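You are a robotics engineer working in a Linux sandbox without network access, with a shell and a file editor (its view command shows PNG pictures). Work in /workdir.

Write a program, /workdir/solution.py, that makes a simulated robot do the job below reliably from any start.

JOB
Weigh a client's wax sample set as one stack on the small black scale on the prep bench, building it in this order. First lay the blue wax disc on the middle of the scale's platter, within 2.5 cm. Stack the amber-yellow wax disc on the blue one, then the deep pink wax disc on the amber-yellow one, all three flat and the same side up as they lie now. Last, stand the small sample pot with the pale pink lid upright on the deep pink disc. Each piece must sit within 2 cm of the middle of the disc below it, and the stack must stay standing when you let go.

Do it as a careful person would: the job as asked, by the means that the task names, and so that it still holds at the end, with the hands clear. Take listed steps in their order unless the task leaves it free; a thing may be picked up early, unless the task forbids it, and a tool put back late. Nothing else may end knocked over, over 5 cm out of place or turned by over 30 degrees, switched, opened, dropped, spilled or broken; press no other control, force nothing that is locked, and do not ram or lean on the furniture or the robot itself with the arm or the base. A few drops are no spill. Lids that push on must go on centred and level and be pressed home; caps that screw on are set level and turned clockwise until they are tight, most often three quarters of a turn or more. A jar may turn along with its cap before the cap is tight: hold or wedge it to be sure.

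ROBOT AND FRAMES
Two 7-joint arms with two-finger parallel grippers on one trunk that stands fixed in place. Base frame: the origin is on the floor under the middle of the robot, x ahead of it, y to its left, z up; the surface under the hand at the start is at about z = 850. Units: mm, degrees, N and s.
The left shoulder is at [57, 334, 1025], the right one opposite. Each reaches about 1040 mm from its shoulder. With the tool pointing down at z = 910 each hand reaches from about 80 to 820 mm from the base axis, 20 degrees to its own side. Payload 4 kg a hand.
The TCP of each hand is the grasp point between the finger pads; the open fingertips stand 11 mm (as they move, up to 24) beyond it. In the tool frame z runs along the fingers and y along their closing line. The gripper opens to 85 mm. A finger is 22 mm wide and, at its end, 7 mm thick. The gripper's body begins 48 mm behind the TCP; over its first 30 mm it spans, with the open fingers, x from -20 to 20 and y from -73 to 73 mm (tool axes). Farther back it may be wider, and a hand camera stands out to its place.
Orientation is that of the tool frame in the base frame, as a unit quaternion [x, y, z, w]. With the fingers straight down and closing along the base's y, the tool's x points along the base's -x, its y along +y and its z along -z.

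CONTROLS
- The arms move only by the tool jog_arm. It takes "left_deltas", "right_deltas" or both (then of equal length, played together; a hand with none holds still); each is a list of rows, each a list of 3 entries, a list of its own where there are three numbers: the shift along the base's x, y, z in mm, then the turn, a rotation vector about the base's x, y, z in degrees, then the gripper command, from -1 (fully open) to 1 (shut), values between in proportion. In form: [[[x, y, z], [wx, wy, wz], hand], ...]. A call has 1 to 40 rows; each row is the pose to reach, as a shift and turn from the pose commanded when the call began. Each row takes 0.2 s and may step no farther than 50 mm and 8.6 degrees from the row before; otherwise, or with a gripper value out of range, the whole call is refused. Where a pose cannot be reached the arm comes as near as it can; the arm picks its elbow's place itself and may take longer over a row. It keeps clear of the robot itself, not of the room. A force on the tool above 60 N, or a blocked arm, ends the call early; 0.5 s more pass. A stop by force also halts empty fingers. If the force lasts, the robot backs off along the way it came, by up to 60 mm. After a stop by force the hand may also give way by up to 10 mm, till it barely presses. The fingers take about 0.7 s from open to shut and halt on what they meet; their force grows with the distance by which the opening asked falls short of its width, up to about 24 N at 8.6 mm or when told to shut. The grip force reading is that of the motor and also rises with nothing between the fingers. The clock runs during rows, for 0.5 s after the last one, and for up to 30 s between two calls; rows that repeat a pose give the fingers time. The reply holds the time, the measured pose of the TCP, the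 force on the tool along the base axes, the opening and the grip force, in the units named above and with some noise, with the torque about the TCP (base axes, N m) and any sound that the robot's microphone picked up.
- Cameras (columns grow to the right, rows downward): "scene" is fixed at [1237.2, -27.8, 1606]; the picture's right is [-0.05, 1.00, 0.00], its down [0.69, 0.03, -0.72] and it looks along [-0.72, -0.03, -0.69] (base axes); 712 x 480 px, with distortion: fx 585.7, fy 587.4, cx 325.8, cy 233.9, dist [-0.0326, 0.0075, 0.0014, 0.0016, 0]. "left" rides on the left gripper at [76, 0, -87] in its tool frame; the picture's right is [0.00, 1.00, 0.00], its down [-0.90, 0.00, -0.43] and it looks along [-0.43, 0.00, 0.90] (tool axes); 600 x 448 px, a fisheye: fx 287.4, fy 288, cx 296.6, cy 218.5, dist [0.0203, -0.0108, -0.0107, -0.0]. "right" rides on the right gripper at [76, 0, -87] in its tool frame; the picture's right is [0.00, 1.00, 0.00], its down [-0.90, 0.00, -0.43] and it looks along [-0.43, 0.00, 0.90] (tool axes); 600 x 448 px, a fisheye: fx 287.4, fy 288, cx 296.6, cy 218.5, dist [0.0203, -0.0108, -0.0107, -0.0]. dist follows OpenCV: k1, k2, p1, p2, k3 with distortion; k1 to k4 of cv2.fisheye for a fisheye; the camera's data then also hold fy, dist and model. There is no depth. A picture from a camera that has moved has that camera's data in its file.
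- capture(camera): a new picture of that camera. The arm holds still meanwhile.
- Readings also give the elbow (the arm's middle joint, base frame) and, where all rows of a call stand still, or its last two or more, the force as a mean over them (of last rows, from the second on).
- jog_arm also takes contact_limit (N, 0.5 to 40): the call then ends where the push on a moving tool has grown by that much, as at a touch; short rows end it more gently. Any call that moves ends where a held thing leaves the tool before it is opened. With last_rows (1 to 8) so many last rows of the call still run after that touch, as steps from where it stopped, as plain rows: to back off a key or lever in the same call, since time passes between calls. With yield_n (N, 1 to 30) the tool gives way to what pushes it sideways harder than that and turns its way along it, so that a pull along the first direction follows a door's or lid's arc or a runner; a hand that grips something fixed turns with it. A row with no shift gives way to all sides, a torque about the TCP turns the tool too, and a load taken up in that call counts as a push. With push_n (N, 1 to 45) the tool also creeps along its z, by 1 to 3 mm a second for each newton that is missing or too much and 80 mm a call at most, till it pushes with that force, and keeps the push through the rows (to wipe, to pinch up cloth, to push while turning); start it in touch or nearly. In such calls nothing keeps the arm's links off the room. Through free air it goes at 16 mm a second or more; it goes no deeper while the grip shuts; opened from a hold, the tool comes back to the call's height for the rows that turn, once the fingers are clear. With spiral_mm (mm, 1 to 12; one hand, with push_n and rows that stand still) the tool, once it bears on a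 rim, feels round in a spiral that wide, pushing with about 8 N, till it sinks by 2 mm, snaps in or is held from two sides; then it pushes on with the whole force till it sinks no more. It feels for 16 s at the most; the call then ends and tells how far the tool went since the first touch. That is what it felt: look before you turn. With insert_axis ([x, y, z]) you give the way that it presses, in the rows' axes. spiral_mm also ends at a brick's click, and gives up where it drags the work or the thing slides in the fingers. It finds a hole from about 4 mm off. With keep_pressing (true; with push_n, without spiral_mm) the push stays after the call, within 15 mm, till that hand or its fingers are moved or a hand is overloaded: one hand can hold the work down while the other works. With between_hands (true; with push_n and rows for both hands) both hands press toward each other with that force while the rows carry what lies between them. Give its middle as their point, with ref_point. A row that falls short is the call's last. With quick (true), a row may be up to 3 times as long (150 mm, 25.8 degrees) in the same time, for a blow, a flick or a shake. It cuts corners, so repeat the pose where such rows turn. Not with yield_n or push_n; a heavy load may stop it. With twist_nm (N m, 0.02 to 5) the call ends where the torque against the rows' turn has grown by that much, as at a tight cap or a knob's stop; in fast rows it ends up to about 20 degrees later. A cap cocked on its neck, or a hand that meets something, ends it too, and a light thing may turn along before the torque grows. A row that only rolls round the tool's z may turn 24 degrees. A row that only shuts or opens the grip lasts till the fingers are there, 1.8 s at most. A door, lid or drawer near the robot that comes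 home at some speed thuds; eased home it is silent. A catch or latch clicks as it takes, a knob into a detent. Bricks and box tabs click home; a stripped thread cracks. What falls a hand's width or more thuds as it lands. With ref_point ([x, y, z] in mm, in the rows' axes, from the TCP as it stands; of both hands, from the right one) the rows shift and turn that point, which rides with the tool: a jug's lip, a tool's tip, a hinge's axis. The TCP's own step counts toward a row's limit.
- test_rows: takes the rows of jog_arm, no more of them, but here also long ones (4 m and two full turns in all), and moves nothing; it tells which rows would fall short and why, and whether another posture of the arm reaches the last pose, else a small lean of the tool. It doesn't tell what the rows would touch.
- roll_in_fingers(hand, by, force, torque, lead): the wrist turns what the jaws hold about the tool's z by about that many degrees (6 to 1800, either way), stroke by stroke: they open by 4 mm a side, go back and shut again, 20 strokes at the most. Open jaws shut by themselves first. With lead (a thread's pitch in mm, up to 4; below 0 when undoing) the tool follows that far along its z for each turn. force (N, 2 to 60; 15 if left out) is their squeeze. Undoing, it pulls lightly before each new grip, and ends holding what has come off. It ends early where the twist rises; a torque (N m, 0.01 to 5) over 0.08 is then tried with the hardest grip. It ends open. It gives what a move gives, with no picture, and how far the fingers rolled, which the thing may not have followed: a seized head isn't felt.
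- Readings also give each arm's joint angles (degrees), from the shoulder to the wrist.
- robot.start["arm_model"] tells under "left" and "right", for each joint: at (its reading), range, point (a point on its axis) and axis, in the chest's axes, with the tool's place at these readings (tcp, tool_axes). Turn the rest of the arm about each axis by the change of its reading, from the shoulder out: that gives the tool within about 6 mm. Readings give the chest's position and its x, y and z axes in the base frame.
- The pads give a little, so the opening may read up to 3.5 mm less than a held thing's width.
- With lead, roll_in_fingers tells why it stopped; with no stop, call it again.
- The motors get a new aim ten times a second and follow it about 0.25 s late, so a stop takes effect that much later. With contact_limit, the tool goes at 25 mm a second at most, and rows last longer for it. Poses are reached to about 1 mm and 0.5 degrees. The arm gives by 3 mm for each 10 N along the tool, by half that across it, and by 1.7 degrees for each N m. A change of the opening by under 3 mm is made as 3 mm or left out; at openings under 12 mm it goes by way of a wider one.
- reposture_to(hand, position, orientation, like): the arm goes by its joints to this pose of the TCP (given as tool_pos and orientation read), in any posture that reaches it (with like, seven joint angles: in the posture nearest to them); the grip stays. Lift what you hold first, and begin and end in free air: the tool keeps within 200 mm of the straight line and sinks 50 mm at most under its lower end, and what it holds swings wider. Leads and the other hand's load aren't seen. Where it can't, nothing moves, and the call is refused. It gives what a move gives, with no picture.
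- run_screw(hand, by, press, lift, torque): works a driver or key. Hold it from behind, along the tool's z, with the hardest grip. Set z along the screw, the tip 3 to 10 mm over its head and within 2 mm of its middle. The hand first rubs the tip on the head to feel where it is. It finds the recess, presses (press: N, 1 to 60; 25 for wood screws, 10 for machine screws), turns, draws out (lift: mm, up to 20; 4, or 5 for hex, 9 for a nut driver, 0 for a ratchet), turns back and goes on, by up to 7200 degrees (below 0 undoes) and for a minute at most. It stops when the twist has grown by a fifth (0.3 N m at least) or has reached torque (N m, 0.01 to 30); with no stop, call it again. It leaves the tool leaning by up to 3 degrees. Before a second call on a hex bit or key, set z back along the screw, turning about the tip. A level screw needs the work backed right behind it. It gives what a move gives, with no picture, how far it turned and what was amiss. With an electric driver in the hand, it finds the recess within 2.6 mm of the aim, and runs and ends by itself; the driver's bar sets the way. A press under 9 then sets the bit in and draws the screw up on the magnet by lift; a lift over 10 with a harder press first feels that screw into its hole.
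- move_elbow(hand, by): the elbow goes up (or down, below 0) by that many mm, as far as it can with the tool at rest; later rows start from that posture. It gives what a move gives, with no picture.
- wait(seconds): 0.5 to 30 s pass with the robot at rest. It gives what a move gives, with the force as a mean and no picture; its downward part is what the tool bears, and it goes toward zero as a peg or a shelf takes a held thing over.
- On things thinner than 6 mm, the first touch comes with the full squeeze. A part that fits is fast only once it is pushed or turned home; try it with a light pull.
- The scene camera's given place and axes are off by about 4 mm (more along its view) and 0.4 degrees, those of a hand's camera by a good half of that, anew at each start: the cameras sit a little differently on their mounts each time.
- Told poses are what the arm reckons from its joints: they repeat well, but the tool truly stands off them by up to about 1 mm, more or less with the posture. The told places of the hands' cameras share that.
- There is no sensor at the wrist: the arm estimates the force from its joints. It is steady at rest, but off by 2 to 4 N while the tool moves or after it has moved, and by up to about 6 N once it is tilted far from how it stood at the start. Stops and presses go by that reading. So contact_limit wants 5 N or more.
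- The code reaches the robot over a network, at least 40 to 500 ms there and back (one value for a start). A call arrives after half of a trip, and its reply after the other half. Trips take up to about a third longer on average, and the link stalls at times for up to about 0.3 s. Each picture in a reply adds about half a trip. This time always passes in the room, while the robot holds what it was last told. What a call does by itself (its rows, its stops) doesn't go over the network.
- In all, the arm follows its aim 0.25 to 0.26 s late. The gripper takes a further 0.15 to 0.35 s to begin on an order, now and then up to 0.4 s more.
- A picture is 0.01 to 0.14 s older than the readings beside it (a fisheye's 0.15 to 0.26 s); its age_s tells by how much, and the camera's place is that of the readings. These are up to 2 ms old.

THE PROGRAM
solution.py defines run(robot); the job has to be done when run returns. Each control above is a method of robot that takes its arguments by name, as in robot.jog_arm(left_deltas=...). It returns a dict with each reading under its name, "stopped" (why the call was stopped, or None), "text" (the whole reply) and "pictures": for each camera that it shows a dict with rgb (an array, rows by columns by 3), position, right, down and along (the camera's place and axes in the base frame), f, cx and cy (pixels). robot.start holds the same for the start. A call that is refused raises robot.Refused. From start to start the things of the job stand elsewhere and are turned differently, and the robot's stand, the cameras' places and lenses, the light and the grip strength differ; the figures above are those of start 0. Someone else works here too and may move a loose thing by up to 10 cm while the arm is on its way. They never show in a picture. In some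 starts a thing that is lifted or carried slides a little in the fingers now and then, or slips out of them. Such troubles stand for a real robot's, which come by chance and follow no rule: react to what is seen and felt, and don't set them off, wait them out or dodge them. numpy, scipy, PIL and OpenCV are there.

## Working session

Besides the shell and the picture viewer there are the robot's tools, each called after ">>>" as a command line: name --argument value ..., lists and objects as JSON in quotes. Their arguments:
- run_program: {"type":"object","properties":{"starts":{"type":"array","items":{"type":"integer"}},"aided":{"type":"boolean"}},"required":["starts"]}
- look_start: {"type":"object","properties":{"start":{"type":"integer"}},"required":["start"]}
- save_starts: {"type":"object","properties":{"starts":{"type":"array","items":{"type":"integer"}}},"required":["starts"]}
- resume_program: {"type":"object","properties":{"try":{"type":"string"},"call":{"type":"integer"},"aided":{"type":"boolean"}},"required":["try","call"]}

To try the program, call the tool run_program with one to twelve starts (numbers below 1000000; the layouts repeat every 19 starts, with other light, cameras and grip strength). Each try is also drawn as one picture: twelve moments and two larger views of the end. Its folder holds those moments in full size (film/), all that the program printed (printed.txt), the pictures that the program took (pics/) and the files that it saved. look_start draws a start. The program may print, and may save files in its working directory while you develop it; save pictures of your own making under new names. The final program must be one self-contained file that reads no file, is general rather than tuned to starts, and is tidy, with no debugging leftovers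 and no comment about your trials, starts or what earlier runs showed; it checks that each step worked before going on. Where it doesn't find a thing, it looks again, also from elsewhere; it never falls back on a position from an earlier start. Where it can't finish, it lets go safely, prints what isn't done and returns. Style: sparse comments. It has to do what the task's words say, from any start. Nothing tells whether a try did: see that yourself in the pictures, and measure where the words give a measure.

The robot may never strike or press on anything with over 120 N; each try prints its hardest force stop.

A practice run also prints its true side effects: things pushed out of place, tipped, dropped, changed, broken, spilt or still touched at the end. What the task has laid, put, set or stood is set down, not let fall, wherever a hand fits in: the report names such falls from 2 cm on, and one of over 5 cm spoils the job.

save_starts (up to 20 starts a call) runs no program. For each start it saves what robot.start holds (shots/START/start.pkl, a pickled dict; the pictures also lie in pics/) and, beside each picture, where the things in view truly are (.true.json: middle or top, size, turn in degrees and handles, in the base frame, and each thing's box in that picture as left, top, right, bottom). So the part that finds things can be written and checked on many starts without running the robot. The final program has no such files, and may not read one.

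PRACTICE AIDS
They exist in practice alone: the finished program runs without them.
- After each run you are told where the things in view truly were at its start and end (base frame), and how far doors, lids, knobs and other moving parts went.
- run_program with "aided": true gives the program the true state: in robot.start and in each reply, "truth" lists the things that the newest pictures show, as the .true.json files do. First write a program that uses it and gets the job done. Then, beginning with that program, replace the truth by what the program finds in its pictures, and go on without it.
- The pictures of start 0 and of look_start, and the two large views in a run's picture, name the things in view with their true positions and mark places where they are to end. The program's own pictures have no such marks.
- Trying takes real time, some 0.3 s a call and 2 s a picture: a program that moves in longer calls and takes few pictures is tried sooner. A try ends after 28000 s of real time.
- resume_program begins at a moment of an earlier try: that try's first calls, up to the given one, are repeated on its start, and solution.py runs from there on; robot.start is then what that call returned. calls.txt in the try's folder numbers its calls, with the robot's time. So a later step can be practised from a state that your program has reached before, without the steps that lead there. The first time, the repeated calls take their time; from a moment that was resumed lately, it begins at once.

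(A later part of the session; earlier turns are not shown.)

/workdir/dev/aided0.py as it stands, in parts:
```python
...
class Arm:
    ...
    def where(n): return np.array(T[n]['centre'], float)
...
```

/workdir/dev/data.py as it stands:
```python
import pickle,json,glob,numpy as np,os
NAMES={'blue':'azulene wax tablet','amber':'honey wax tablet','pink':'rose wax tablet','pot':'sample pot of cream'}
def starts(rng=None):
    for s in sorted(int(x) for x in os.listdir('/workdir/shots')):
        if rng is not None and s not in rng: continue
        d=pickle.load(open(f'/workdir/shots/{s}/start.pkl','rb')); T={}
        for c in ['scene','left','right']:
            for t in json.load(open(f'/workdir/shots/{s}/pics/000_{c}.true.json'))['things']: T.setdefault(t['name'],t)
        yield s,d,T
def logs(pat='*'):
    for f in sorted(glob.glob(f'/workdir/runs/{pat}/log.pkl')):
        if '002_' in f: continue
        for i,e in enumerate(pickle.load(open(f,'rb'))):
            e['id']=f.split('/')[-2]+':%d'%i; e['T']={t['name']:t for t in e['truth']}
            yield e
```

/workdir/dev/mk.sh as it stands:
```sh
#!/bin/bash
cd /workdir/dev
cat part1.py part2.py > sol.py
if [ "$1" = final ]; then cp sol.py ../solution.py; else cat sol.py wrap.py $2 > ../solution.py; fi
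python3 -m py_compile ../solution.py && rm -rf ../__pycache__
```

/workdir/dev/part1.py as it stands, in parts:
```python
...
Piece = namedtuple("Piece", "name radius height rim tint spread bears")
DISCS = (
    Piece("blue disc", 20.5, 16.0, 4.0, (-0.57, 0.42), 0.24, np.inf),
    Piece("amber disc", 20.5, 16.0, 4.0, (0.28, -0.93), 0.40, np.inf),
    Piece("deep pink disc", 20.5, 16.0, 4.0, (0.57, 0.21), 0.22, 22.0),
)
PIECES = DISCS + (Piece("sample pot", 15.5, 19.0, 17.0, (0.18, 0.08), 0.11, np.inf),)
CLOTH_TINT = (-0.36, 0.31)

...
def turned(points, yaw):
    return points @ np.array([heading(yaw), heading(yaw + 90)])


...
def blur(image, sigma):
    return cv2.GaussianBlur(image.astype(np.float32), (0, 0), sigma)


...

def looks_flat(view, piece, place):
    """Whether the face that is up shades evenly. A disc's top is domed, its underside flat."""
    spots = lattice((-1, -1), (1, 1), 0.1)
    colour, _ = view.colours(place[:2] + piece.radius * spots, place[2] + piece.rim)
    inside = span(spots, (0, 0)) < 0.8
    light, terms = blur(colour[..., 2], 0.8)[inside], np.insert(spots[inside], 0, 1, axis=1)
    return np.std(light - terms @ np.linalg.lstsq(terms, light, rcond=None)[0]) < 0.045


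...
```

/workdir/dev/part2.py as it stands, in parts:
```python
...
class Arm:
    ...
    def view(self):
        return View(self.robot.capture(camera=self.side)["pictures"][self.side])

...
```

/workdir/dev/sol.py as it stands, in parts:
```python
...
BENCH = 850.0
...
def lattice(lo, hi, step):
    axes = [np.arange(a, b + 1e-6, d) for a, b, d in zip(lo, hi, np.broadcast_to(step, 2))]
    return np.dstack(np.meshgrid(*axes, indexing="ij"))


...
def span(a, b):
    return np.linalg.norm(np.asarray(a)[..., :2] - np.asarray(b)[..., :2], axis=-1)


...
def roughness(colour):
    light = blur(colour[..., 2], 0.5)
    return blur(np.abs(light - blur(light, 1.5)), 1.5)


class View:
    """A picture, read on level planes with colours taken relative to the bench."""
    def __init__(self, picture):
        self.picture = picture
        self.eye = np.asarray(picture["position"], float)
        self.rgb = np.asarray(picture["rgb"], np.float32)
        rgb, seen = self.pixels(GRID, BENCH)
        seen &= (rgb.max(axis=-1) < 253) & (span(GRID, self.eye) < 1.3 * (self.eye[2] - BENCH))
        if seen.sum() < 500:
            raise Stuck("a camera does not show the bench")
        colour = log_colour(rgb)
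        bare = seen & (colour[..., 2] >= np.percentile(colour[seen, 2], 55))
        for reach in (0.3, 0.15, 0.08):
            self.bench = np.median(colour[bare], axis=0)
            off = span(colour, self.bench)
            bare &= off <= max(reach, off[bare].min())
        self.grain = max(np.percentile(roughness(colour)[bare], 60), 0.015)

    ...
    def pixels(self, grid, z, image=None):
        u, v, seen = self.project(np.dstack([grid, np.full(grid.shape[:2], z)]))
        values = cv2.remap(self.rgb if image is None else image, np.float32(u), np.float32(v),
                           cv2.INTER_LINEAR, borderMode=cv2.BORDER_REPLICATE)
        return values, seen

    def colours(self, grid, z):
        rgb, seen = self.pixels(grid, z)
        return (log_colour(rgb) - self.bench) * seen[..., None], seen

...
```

```bash
cd /workdir/runs/018_start105; grep -n "" trace.txt | sed -n 105,135p | cut -c1-260
```

```text
105:186.0 r locate_piece>look>hover>travel 2 [326.5, -73.0, 983.3] 85.2 0.1 [1.6, 0.5, 0.8] [-4, -5, -43, 132, -17, 23, 19]  
106:   PIC 36 right locate_piece>look azul[809.0, -270.0, 890.0]t0 hone[810.0, -269.0, 906.0]t0 rose[812.0, -269.0, 922.0]t0 samp[560.0, -4.0, 865.0]t88
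107:187.9 r locate_piece>look>hover>travel 4 [353.1, -108.2, 981.5] 85.2 0.1 [0.3, 0.6, 0.8] [-39, -10, -75, 130, -2, 24, -16]  
108:   PIC 37 right locate_piece>look azul[809.0, -270.0, 890.0]t0 hone[810.0, -269.0, 906.0]t0 rose[812.0, -269.0, 922.0]t0 samp[560.0, -4.0, 865.0]t88
109:191.2 r locate_piece>leads>overviews>look>hover>travel 7 [496.7, -268.6, 1092.7] 85.2 0.0 [-0.4, 0.2, 1.7] [-34, -2, -39, 107, -3, 44, 4]  
110:   PIC 38 right locate_piece>leads>overviews>look azul[809.0, -270.0, 890.0]t0 hone[810.0, -269.0, 906.0]t0 rose[812.0, -269.0, 922.0]t0 samp[560.0, -4.0, 865.0]t88
111:194.9 r locate_piece>look>hover>travel 11 [335.8, -209.3, 982.2] 85.2 0.1 [1.5, -0.9, 2.6] [-73, -32, -95, 115, -2, 60, -86]  
112:   PIC 39 right locate_piece>look azul[809.0, -270.0, 890.0]t0 hone[810.0, -269.0, 906.0]t0 rose[812.0, -269.0, 922.0]t0 samp[560.0, -4.0, 865.0]t88
113:197.4 r locate_piece>look>hover>travel 2 [368.1, -220.5, 982.6] 85.2 0.2 [-1.0, -0.4, 2.3] [-73, -27, -96, 118, 3, 50, -76]  
114:   PIC 40 right locate_piece>look azul[809.0, -270.0, 890.0]t0 hone[810.0, -269.0, 906.0]t0 rose[812.0, -269.0, 922.0]t0 samp[560.0, -4.0, 865.0]t88
115:200.8 r locate_piece>look>hover>travel 7 [534.7, -402.3, 982.2] 85.2 0.0 [-0.1, -1.2, 0.2] [-162, -13, -143, 116, -26, 26, 28]  
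116:   PIC 41 right locate_piece>look azul[809.0, -270.0, 890.0]t0 hone[810.0, -269.0, 906.0]t0 rose[812.0, -269.0, 922.0]t0 samp[560.0, -4.0, 865.0]t88
117:203.6 r locate_piece>leads>overviews>look>hover>rest>travel 7 [329.3, -400.3, 1120.0] 85.2 0.0 [2.0, -0.3, 0.6] [-146, 6, -132, 96, 4, 87, 13]  
118:210.7 r locate_piece>leads>overviews>look>hover>rest>reposture reposture_to [329.7, -400.8, 1119.2] 85.2 0.0 [1.4, -1.5, -0.3] [-9, -5, 6, 98, 1, 87, 14]  
119:213.7 r locate_piece>leads>overviews>look>hover>travel 11 [505.8, -52.9, 1092.5] 85.2 0.0 [0.8, 0.2, 1.1] [16, 10, -18, 95, 4, 46, -3]  
120:   PIC 42 right locate_piece>leads>overviews>look azul[809.0, -270.0, 890.0]t0 hone[810.0, -269.0, 906.0]t0 rose[812.0, -269.0, 922.0]t0 samp[560.0, -4.0, 865.0]t88
121:217.5 r locate_piece>look>hover>travel 12 [713.8, -400.8, 982.7] 85.2 0.0 [0.5, -1.1, 1.3] [-5, 31, 2, 84, -2, 35, 2]  
122:   PIC 43 right locate_piece>look azul[809.0, -270.0, 890.0]t0 hone[810.0, -269.0, 906.0]t0 rose[812.0, -269.0, 922.0]t0 samp[560.0, -4.0, 865.0]t88
123:219.7 r locate_piece>look>hover>travel 5 [540.3, -393.6, 982.5] 85.2 0.1 [1.2, -0.9, 2.2] [-7, 10, 1, 116, -2, 23, 3]  
124:   PIC 44 right locate_piece>look azul[809.0, -270.0, 890.0]t0 hone[810.0, -269.0, 906.0]t0 rose[812.0, -269.0, 922.0]t0 samp[560.0, -4.0, 865.0]t88
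125:223.8 r locate_piece>look>hover>travel 10 [298.8, -106.3, 983.0] 85.2 0.1 [-0.5, -2.0, 1.4] [40, 3, -32, 125, 40, 54, -105]  
126:   PIC 45 right locate_piece>look azul[809.0, -270.0, 890.0]t0 hone[810.0, -269.0, 906.0]t0 rose[812.0, -269.0, 922.0]t0 samp[560.0, -4.0, 865.0]t88
127:227.6 r locate_piece>leads>overviews>look>hover>travel 10 [516.8, 172.4, 1092.8] 85.2 0.1 [1.0, -0.5, -0.9] [29, 35, -37, 64, 28, 58, -16]  
128:   PIC 46 right locate_piece>leads>overviews>look azul[809.0, -270.0, 890.0]t0 hone[810.0, -269.0, 906.0]t0 rose[812.0, -269.0, 922.0]t0 samp[560.0, -4.0, 865.0]t88
129:230.6 r locate_piece>look>hover>travel 5 [380.0, 160.4, 982.2] 85.2 0.1 [1.4, -0.4, 1.3] [32, 27, -36, 98, 34, 32, -27]  
130:   PIC 47 right locate_piece>look azul[809.0, -270.0, 890.0]t0 hone[810.0, -269.0, 906.0]t0 rose[812.0, -269.0, 922.0]t0 samp[560.0, -4.0, 865.0]t88
131:234.5 r locate_piece>look>hover>travel 14 [821.3, -63.2, 980.9] 85.2 0.1 [-0.2, -0.5, 1.7] [8, 51, -26, 56, 30, 41, -16]  
132:   PIC 48 right locate_piece>look azul[809.0, -270.0, 890.0]t0 hone[810.0, -269.0, 906.0]t0 rose[812.0, -269.0, 922.0]t0 samp[560.0, -4.0, 865.0]t88
133:239.3 r locate_piece>leads>overviews>look>hover>rest>travel 17 [329.5, -399.3, 1120.7] 85.2 0.0 [0.3, 0.4, 1.0] [-38, -5, -21, 97, -2, 87, 17]  
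134:241.2 l locate_piece>leads>overviews>look>hover>travel 6 [498.0, 444.8, 1092.6] 85.2 0.0 [-2.3, 0.0, 1.1] [-31, 0, -16, 106, -1, 45, 2]  
135:   PIC 49 left locate_piece>leads>overviews>look azul[809.0, -270.0, 890.0]t0 hone[810.0, -269.0, 906.0]t0 rose[812.0, -269.0, 922.0]t0 samp[560.0, -4.0, 865.0]t88
```

View /workdir/runs/018_start105/film.png

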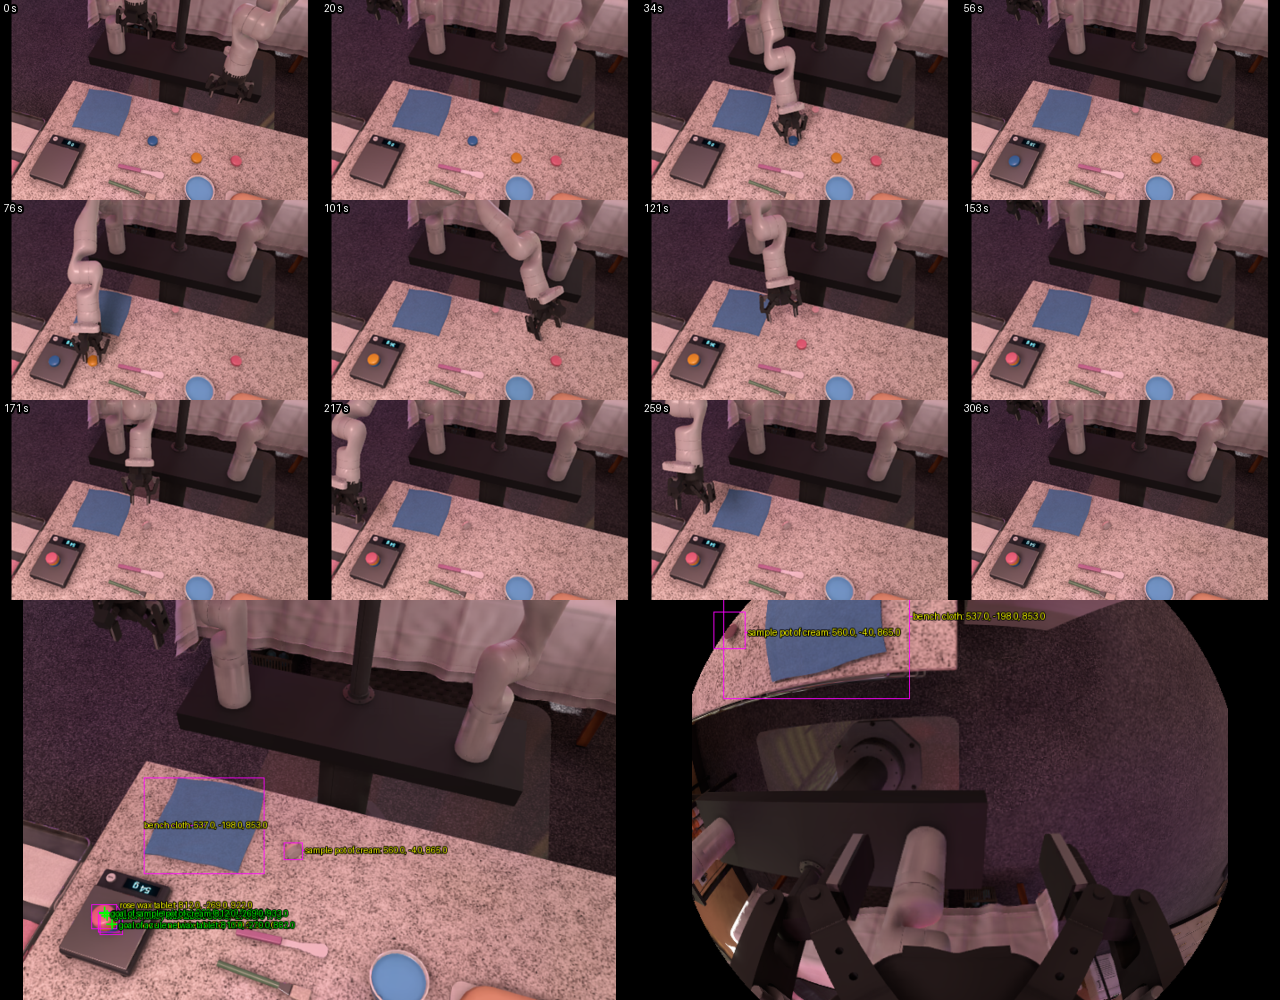

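```bash
cd /workdir/runs/018_start105; grep -n "" trace.txt | sed -n 76,98p | sed 's/azul.*rose\[[^]]*\]t0//' | cut -c1-230; python3 - <<'EOF'
import pickle,numpy as np
from PIL import Image
L=pickle.load(open('log.pkl','rb'))
ims=[L[i]['pic']['rgb'] for i in (28,29,30,31,32,33)]
ims=[np.asarray(Image.fromarray(np.uint8(i)).resize((600,448))) for i in ims]
Image.fromarray(np.vstack([np.hstack(ims[:3]),np.hstack(ims[3:])])).save('/workdir/dev/v.png')
EOF
```

```text
76:142.7 r put_on_stack>set_down 40 [806.3, -268.5, 941.7] 38.1 8.7 [0.7, -0.9, 4.7] [-5, 47, -19, 64, 17, 41, -5] stopped in row 18 (right hand): the force on the tool changed by as much as was asked; the 
77:143.6 r put_on_stack>set_down 1 [806.1, -269.3, 941.8] 38.1 8.8 [0.6, 0.9, 3.9] [-6, 47, -19, 65, 17, 40, -5]  
78:145.1 r put_on_stack>set_down>release>set_jaws 2 [805.9, -269.3, 941.9] 55.3 0.1 [0.1, 0.3, 1.9] [-6, 47, -19, 65, 17, 40, -5]  
79:147.2 r put_on_stack>set_down>release>withdraw 7 [745.7, -278.8, 1046.7] 55.3 0.2 [1.2, -1.5, 1.1] [-9, 34, -21, 69, 14, 49, -3]  
80:148.6 r locate_piece>look>hover>travel 1 [749.0, -273.7, 1046.1] 85.2 0.1 [1.1, 0.6, 1.8] [-5, 34, -18, 68, 15, 50, -9]  
81:   PIC 26 right locate_piece>look  samp[453.0, 88.0, 859.0]t0
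82:152.5 r locate_piece>leads>overviews>survey>rest>travel 12 [329.9, -399.1, 1120.1] 85.2 0.1 [1.7, -0.9, -0.5] [-28, -5, -12, 97, -1, 87, 16]  
83:   PIC 27 scene locate_piece>leads>overviews>survey  samp[453.0, 88.0, 859.0]t0
84:156.6 r locate_piece>look>hover>travel 13 [411.4, 35.2, 982.3] 85.2 0.1 [0.1, -1.4, 0.5] [16, 17, -37, 112, 27, 26, -24]  
85:   PIC 28 right locate_piece>look  samp[453.0, 88.0, 859.0]t0
86:158.2 r pick>hover>travel 1 [409.0, 39.8, 982.0] 85.2 0.0 [-0.6, -1.6, 0.7] [16, 18, -38, 111, 27, 27, -24]  
87:159.7 r pick 4 [449.8, 86.1, 909.3] 45.2 0.0 [0.9, -0.8, 0.6] [29, 30, -24, 107, 38, 19, -33]  
88:   PIC 29 right pick  samp[453.0, 88.0, 859.0]t0
89:162.2 r pick 7 [448.5, 84.2, 878.1] 45.2 0.0 [0.6, 0.2, 1.1] [34, 32, -17, 110, 41, 12, -37]  
90:   PIC 30 right pick  samp[453.0, 88.0, 859.0]t0
91:164.3 r pick>squeeze>set_jaws 2 [448.6, 84.3, 878.4] 30.8 38.8 [0.3, 0.2, 1.4] [34, 32, -17, 110, 41, 12, -37]  
92:167.2 r put_on_stack>carry 22 [603.0, -14.8, 906.2] 15.1 0.0 [-0.4, 0.3, 1.1] [14, 36, -24, 96, 35, 24, -28] stopped in row 12 (right hand): the held thing left the tool; the commanded pose is now th 
93:169.0 r let_go>release>set_jaws 2 [602.9, -14.7, 905.8] 45.2 0.0 [-0.4, -0.1, 2.2] [14, 36, -24, 96, 35, 24, -28]  
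94:171.3 r let_go>release>withdraw 8 [544.8, -31.4, 1011.6] 45.2 0.1 [1.8, -0.3, 0.9] [24, 21, -18, 96, 29, 39, -43]  
95:172.7 r locate_piece>look>hover>travel 3 [551.8, -45.7, 981.5] 85.2 0.0 [0.6, 0.5, 1.7] [10, 23, -27, 101, 24, 29, -20]  
96:   PIC 31 right locate_piece>look  samp[560.0, -4.0, 865.0]t88
97:174.2 r locate_piece>look>hover>travel 2 [591.4, -44.2, 983.2] 85.2 0.0 [-1.7, 0.9, 0.6] [10, 27, -26, 94, 24, 33, -19]  
98:   PIC 32 right locate_piece>look  samp[560.0, -4.0, 865.0]t88
```

View /workdir/dev/v.png

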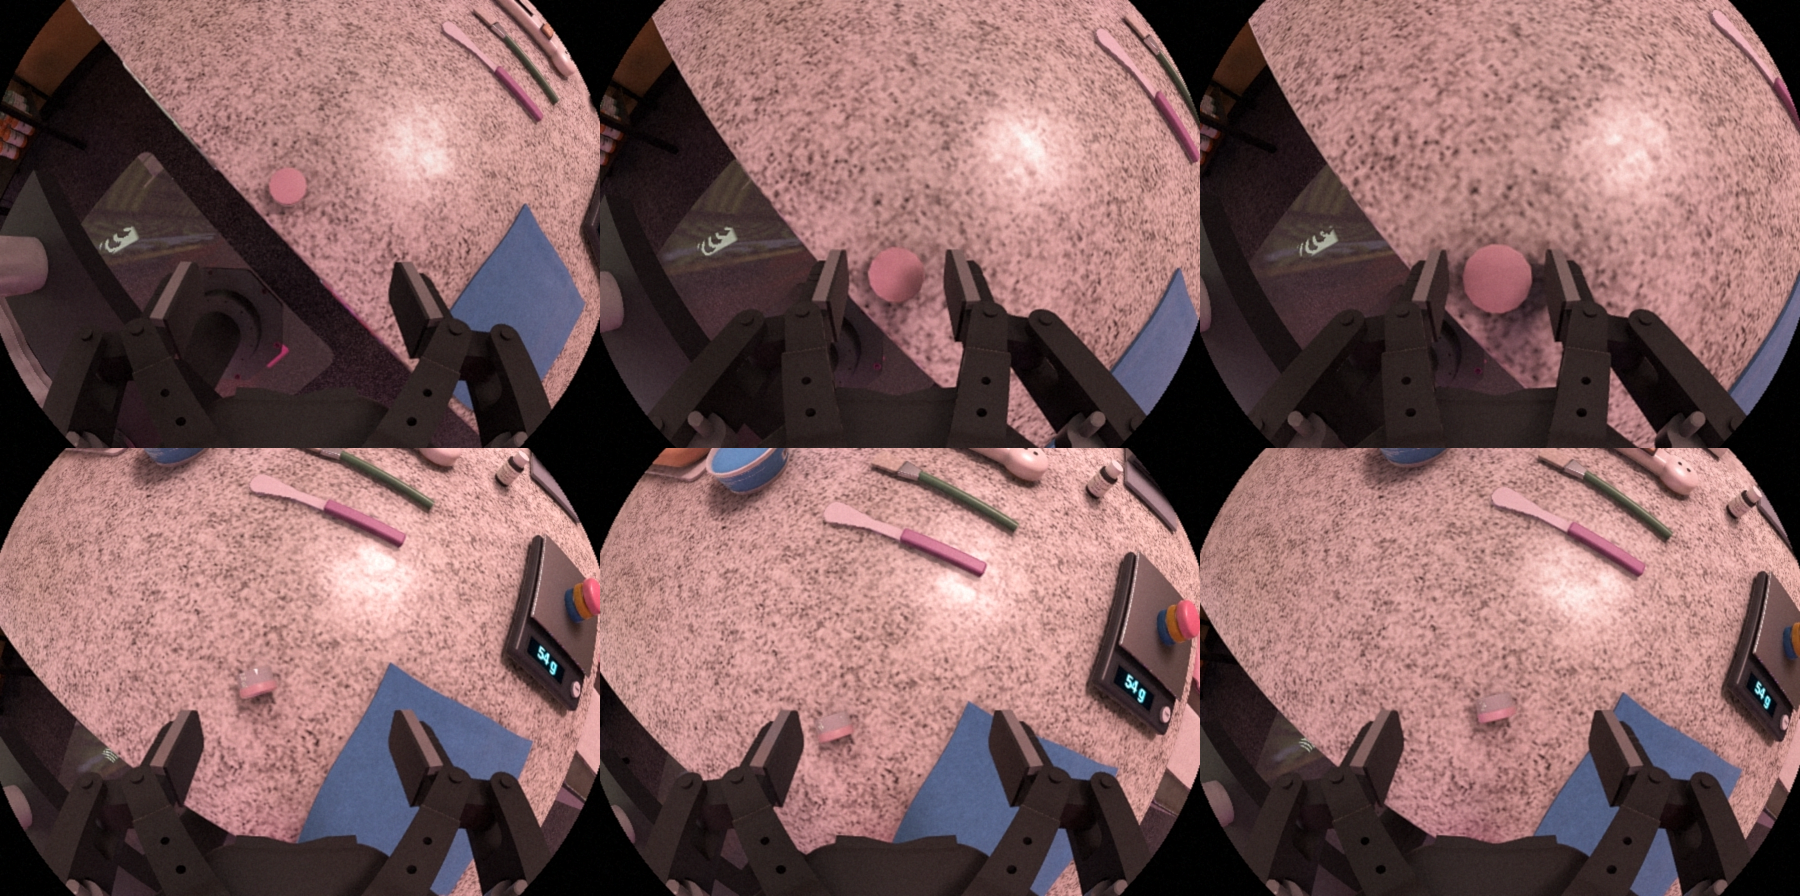

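```bash
cd /workdir; cat > dev/slips.py <<'EOF'
import glob,re,sys,numpy as np
keys=['azul','hone','rose','samp']
def pos(l): return {k:(np.array(eval(v)),float(t)) for k,v,t in re.findall(r'(azul|hone|rose|samp)(\[[^\]]*\])t(\d+)',l)}
rows=[];n=0
for f in sorted(glob.glob('runs/'+sys.argv[1]+'/trace.txt')):
    if re.search(r'runs/(016|017)',f): continue
    L=open(f).read().split('\n'); n+=1
    for i,l in enumerate(L):
        if 'held thing left' in l:
            tcp=np.array(eval(re.search(r'\[[^\]]*\]',l).group()))
            b=[pos(x) for x in L[:i] if 'PIC' in x and 'pick' in x]
            a=[pos(x) for x in L[i:] if 'PIC' in x]
            prev=[x for x in L[:i] if 'PIC' not in x and 'set_jaws' in x][-1]
            t0=float(prev.split()[0]); p0=np.array(eval(re.search(r'\[[^\]]*\]',prev).group()))
            if not b or not b[-1]: continue
            k=min(b[-1],key=lambda k:np.linalg.norm(b[-1][k][0][:2]-p0[:2]))
            aft=[x[k] for x in a if k in x]
            if not aft: continue
            print(f.split('/')[1],k,l.split()[2][-22:],'t %.1f'%(float(l.split()[0])-t0),'went %3.0f'%np.linalg.norm(tcp[:2]-p0[:2]),'up %2.0f'%(tcp[2]-p0[2]),'landed',(aft[0][0]-tcp)[:2].round(),'z',aft[0][0][2],'tilt',aft[0][1])
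print(n,'runs')
EOF
python3 dev/slips.py '0*'
```

```text
008_start12 rose put_on_stack>carry t 1.8 went  86 up 28 landed [-37.  49.] z 858.0 tilt 0.0
008_start16 azul put_on_stack>carry t 2.1 went  85 up 28 landed [-34.  25.] z 858.0 tilt 0.0
008_start16 azul put_on_stack>carry t 1.8 went  38 up 28 landed [-21.  33.] z 858.0 tilt 0.0
008_start16 azul put_on_stack>carry t 2.1 went  79 up 36 landed [-26.  37.] z 858.0 tilt 0.0
008_start16 hone put_on_stack>carry t 1.6 went  39 up 29 landed [13. 43.] z 858.0 tilt 0.0
008_start16 hone put_on_stack>carry t 2.7 went 126 up 28 landed [10. 48.] z 858.0 tilt 0.0
014_start16 hone put_on_stack>carry t 2.4 went 107 up 28 landed [17. 43.] z 858.0 tilt 0.0
015_start11 hone put_on_stack>carry t 1.5 went  42 up 29 landed [-29.  26.] z 858.0 tilt 0.0
015_start11 rose put_on_stack>carry t 3.3 went 239 up 27 landed [-41.  40.] z 858.0 tilt 0.0
015_start3 azul put_on_stack>carry t 2.5 went 116 up 28 landed [-30.  23.] z 858.0 tilt 0.0
015_start8 rose put_on_stack>carry t 3.2 went 196 up 27 landed [-44.  42.] z 858.0 tilt 0.0
018_start103 rose put_on_stack>carry t 3.2 went 206 up 28 landed [-41.  38.] z 858.0 tilt 0.0
018_start103 samp put_on_stack>carry t 1.7 went  44 up 27 landed [-41.  10.] z 859.0 tilt 0.0
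018_start103 samp put_on_stack>carry t 4.1 went 276 up 36 landed [-33.  38.] z 859.0 tilt 0.0
018_start104 hone put_on_stack>carry t 2.7 went 156 up 27 landed [-24.  32.] z 858.0 tilt 0.0
018_start104 hone put_on_stack>carry t 3.0 went 150 up 33 landed [-20.  27.] z 858.0 tilt 0.0
018_start105 rose put_on_stack>carry t 4.7 went 330 up 28 landed [-26.  51.] z 858.0 tilt 0.0
018_start105 samp put_on_stack>carry t 2.9 went 183 up 28 landed [-43.  11.] z 865.0 tilt 88.0
018_start106 hone put_on_stack>carry t 1.8 went  47 up 37 landed [-14.  34.] z 858.0 tilt 0.0
018_start107 hone put_on_stack>carry t 3.9 went 291 up 28 landed [-28.  51.] z 858.0 tilt 0.0
018_start107 rose put_on_stack>carry t 2.6 went 157 up 28 landed [-26.  37.] z 858.0 tilt 0.0
36 runs
```

```bash
cd /workdir/runs/018_start105; sed -n 88,94p calls.txt | cut -c1-400; ls; grep -c . calls.txt
```

```text
88 159.9 s capture
89 162.2 s jog_arm
90 162.4 s capture
91 164.3 s jog_arm
92 167.2 s jog_arm
93 169.0 s jog_arm
94 171.3 s jog_arm
calls.txt
film
film.png
log.pkl
pics
printed.txt
solution.py
trace.txt
163
```

```bash
cd /workdir; python3 - <<'EOF'
import pickle,glob
L=pickle.load(open('runs/018_start105/log.pkl','rb'))
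for i in (30,31):
    print([t for t in L[i]['truth'] if 'sample pot' in t['name']])
import sys; sys.path.insert(0,'dev')
import data
for e in data.logs('01[67]*'):
    t=e['T'].get('sample pot of cream')
    if t and t['tilt']>20 and e['tag'].endswith('look'): print(e['id'],t['centre'],t['tilt'],end=' | ')
EOF
python3 - <<'EOF'
import pickle,numpy as np
from PIL import Image
L=pickle.load(open('/workdir/runs/018_start105/log.pkl','rb'))
out=[]
for i,(x,y) in zip((31,32,33),((257,235),(234,279),(296,261))):
    im=Image.fromarray(np.uint8(L[i]['pic']['rgb'])).crop((x-40,y-40,x+40,y+40)).resize((400,400),Image.BICUBIC); out.append(np.asarray(im))
Image.fromarray(np.hstack(out)).save('/workdir/dev/v.png')
EOF
```

```text
[{'name': 'sample pot of cream', 'centre': [453.0, 88.0, 859.0], 'size': [31.0, 31.0, 19.0], 'yaw': 16.0, 'tilt': 0, 'foot_top_z': [850.0, 869.0]}]
[{'name': 'sample pot of cream', 'centre': [560.0, -4.0, 865.0], 'size': [31.0, 31.0, 19.0], 'yaw': -43.0, 'tilt': 88, 'foot_top_z': [847.0, 883.0]}]
017_start13:33 [754.0, 227.0, 865.0] 88 | 017_start13:34 [754.0, 227.0, 865.0] 88 | 017_start13:35 [754.0, 227.0, 865.0] 88 | 017_start13:37 [754.0, 227.0, 865.0] 88 | 017_start13:38 [754.0, 227.0, 865.0] 88 | 017_start13:39 [754.0, 227.0, 865.0] 88 | 017_start13:40 [754.0, 227.0, 865.0] 88 | 017_start13:41 [754.0, 227.0, 865.0] 88 | 017_start13:42 [754.0, 227.0, 865.0] 88 | 017_start13:43 [754.0, 227.0, 865.0] 88 | 017_start13:44 [754.0, 227.0, 865.0] 88 | 017_start13:45 [754.0, 227.0, 865.0] 88 | 017_start13:46 [754.0, 227.0, 865.0] 88 | 017_start13:47 [754.0, 227.0, 865.0] 88 | 017_start13:48 [754.0, 227.0, 865.0] 88 | 017_start13:49 [754.0, 227.0, 865.0] 88 | 017_start13:50 [754.0, 227.0, 865.0] 88 | 017_start13:51 [754.0, 227.0, 865.0] 88 | 017_start13:52 [754.0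, 227.0, 865.0] 88 | 017_start13:53 [754.0, 227.0, 865.0] 88 | 017_start13:54 [754.0, 227.0, 865.0] 88 | 017_start13:55 [754.0, 227.0, 865.0] 88 | 017_start13:56 [754.0, 227.0, 865.0] 88 | 017_start13:57 [754.0, 227.0, 865.0] 88 | 017_start13:58 [754.0, 227.0, 865.0] 88 | 017_start13:59 [754.0, 227.0, 865.0] 88 | 017_start13:60 [754.0, 227.0, 865.0] 88 | 017_start13:61 [754.0, 227.0, 865.0] 88 | 017_start4:33 [761.0, -130.0, 859.0] 180 | 017_start4:34 [761.0, -130.0, 859.0] 180 | 017_start4:35 [761.0, -130.0, 859.0] 180 | 017_start4:37 [761.0, -130.0, 859.0] 180 | 017_start4:38 [761.0, -130.0, 859.0] 180 | 017_start4:39 [761.0, -130.0, 859.0] 180 | 017_start4:40 [761.0, -130.0, 859.0] 180 | 017_start4:41 [761.0, -130.0, 859.0] 180 | 017_start4:42 [761.0, -130.0, 859.0] 180 | 017_start4:43 [761.0, -130.0, 859.0] 180 | 017_start4:44 [761.0, -130.0, 859.0] 180 | 017_start4:45 [761.0, -130.0, 859.0] 180 | 017_start4:46 [761.0, -130.0, 859.0] 180 | 017_start4:47 [761.0, -130.0, 859.0] 180 | 017_start4:48 [761.0, -130.0, 859.0] 180 | 017_start4:49 [761.0, -130.0, 859.0] 180 | 017_start4:50 [761.0, -130.0, 859.0] 180 | 017_start4:51 [761.0, -130.0, 859.0] 180 | 017_start4:52 [761.0, -130.0, 859.0] 180 | 017_start4:53 [761.0, -130.0, 859.0] 180 | 017_start4:54 [761.0, -130.0, 859.0] 180 | 017_start4:55 [761.0, -130.0, 859.0] 180 | 017_start4:56 [761.0, -130.0, 859.0] 180 | 017_start4:57 [761.0, -130.0, 859.0] 180 | 017_start4:58 [761.0, -130.0, 859.0] 180 | 017_start4:59 [761.0, -130.0, 859.0] 180 | 017_start4:60 [761.0, -130.0, 859.0] 180 | 017_start4:61 [761.0, -130.0, 859.0] 180 | 
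```

View /workdir/dev/v.png

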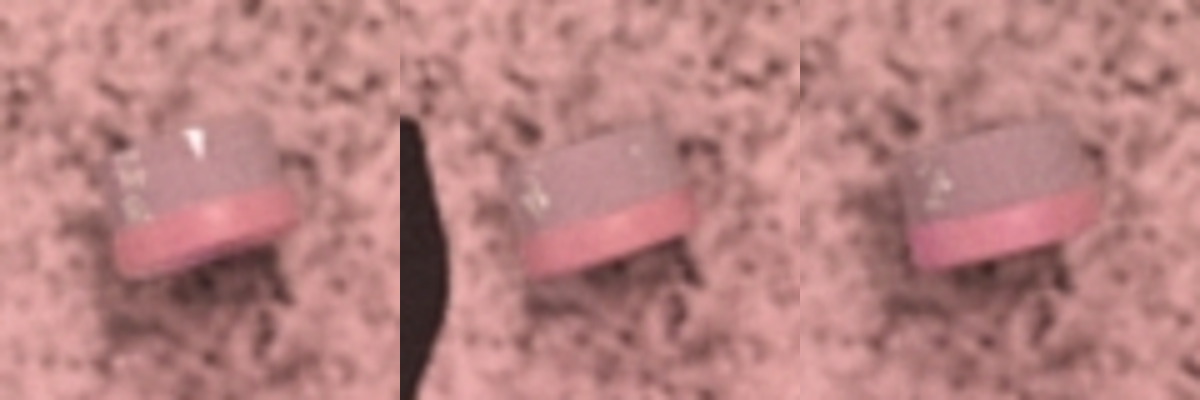

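```bash
cd /workdir/dev; cat > t13.py <<'EOF'
import numpy as np,sys
from sol import *
import data
from PIL import Image
tiles=[]
for pat in sys.argv[1:]:
  n=0
  for e in data.logs(pat):
    t=e['T'].get('sample pot of cream')
    if not t or not 60<t['tilt']<120 or e['cam']=='scene': continue
    c=np.array(t['centre'],float); eye=np.array(e['pic']['position'])
    if span(c,eye)>130: continue
    n+=1
    if n>3: break
    v=View(e['pic']); g=lattice(c[:2]-35,c[:2]+35,1.0)
    col,_=v.colours(g,BENCH+20); rgb,_=v.pixels(g,BENCH+20)
    ch=[np.repeat(np.clip(128+k*col[...,i:i+1],0,255),3,2) for i,k in ((0,400),(1,400),(2,200))]
    r=np.repeat(np.clip(roughness(col)[...,None]/v.grain*128,0,255),3,2)
    tiles.append(np.vstack([rgb]+ch+[r])); print(e['id'],(eye-c).round(),round(v.grain,3))
im=np.uint8(np.hstack(tiles)); Image.fromarray(im).resize((im.shape[1]*2,im.shape[0]*2),0).save('v.png')
EOF
python3 t13.py 018_start105 017_start13
```

```text
018_start105:31 [ 11. -32. 230.] 0.041
018_start105:32 [ 51. -30. 231.] 0.041
018_start105:33 [ 12.   7. 230.] 0.041
017_start13:38 [-52. -38. 232.] 0.049
017_start13:55 [-54. -58. 233.] 0.048
017_start13:56 [-93. -19. 232.] 0.049
```

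View /workdir/dev/v.png

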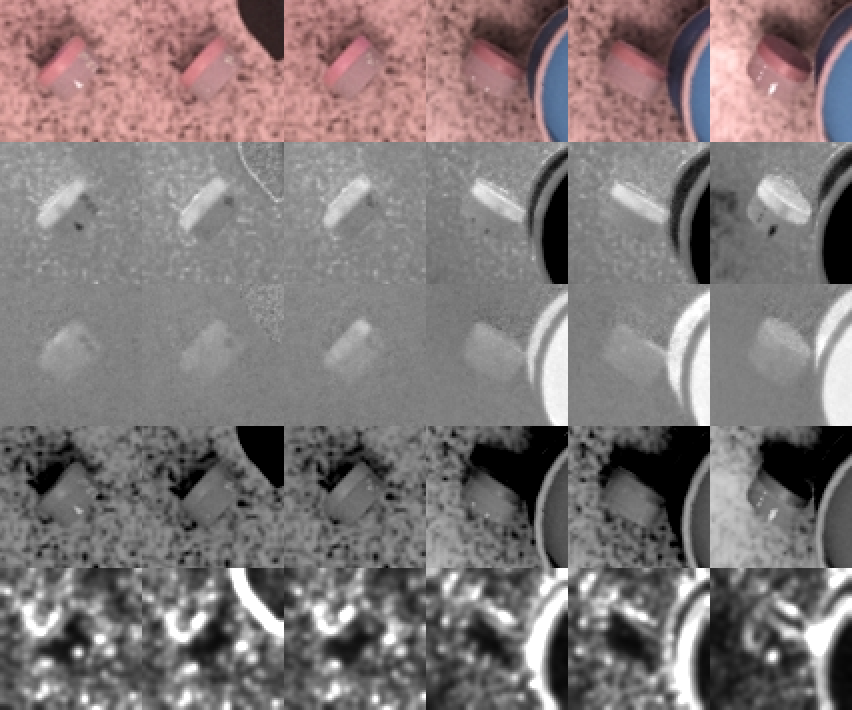

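```bash
cd /workdir/dev; cp part1.py part1_v18.py; cp part2.py part2_v18.py; python3 - <<'EOF'
s=open('part1.py').read()
s=s.replace('''PIECES = DISCS + (Piece("sample pot", 15.5, 19.0, 17.0, (0.18, 0.08), 0.11, np.inf),)
''','''POT = Piece("sample pot", 15.5, 19.0, 17.0, (0.18, 0.08), 0.11, np.inf)
PIECES = DISCS + (POT,)
POT_BODY_TINT = (0.0, 0.07)
''')
s=s.replace('''def looks_flat(''','''def match_fallen_pot(view, near, within):
    z, patch = near[2] + 1.4 * POT.radius, lattice((-20, -20), (20, 20), 1)
    grid = lattice(near[:2] - within - 20, near[:2] + within + 20, 1)
    colour = blur(view.colours(grid, z)[0], 1)
    foreign = (span(colour, POT.tint) > 0.35) | (colour[..., 2] < -1.4)
    tints = np.float32(colour[..., :2] * (1, 2) * ~foreign[..., None])

    def match(yaw):
        along, across = np.moveaxis(turned(patch, -yaw), -1, 0)
        inside = (np.abs(along) < POT.height / 2) & (np.abs(across) < POT.radius - 1)
        model = inside[..., None] * np.where(along[..., None] > 3, POT.tint, POT_BODY_TINT)
        scores = cv2.matchTemplate(tints, blur(model * (1, 2), 1), cv2.TM_CCOEFF_NORMED)
        return scores.max(), yaw, grid[20:-20, 20:-20].reshape(-1, 2)[scores.argmax()]

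    score, yaw, xy = max(map(match, range(-180, 180, 6)))
    return score, np.r_[xy, z], yaw


def see_fallen_pot(view, near, within):
    """The pot on its side, a pink strip along a grey body: its middle, and where its lid points."""
    score, place, yaw = match_fallen_pot(view, near, within)
    return (place, yaw) if score > 0.7 else (None, None)


def looks_flat(''')
open('part1.py','w').write(s)
EOF
./mk.sh dev; cat > t14.py <<'EOF'
import numpy as np,sys,time
from sol import *
import data
neg=[]
for pat in sys.argv[1:]:
  for e in data.logs(pat):
    t=e['T'].get('sample pot of cream')
    if not t or e['cam']=='scene' or not e['tag'].endswith('look'): continue
    c=np.array(t['centre'],float); eye=np.array(e['pic']['position'])
    if eye[2]>1130: continue
    v=View(e['pic']); t0=time.time()
    sc,p,yaw=match_fallen_pot(v,np.r_[eye[:2],BENCH],120)
    if 60<t['tilt']<120 and span(c,eye)<130: print(e['id'],'off',round(span(c,eye)),'score %.2f'%sc,(p-c)[:2].round(),yaw,t['yaw'],'%.1fs'%(time.time()-t0))
    else: neg.append((round(float(sc),2),e['id'],p[:2].round().tolist(),round(float(span(p,c)))))
print(len(neg),sorted(neg)[-8:])
EOF
python3 t14.py 018_start105 017_start13 '018_start10[0-4]'
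```

```text
018_start105:31 off 34 score 0.80 [-1. -2.] -138 -43.0 0.7s
018_start105:32 off 59 score 0.80 [-1. -2.] -132 -43.0 0.7s
018_start105:33 off 14 score 0.84 [-2.  0.] -132 -43.0 0.7s
018_start105:51 off 52 score 0.80 [-4. -1.] -132 -43.0 0.7s
018_start105:58 off 48 score 0.81 [-3. -1.] -132 -43.0 0.7s
017_start13:38 off 65 score 0.75 [-2. -5.] 144 57.0 0.6s
017_start13:55 off 79 score 0.67 [-3. -7.] 150 57.0 0.7s
017_start13:56 off 95 score 0.67 [-4. -3.] 144 57.0 0.7s
017_start13:58 off 95 score 0.66 [109.  34.] 24 57.0 0.7s
91 [(0.71, '018_start105:54', [752.0, -31.0], 194), (0.72, '018_start104:36', [741.0, -45.0], 114), (0.73, '018_start100:27', [737.0, 68.0], 117), (0.73, '018_start103:20', [743.0, 61.0], 245), (0.74, '018_start100:3', [742.0, 13.0], 161), (0.75, '018_start105:20', [733.0, 13.0], 290), (0.76, '017_start13:17', [739.0, 61.0], 248), (0.76, '018_start104:13', [736.0, 13.0], 161)]
```

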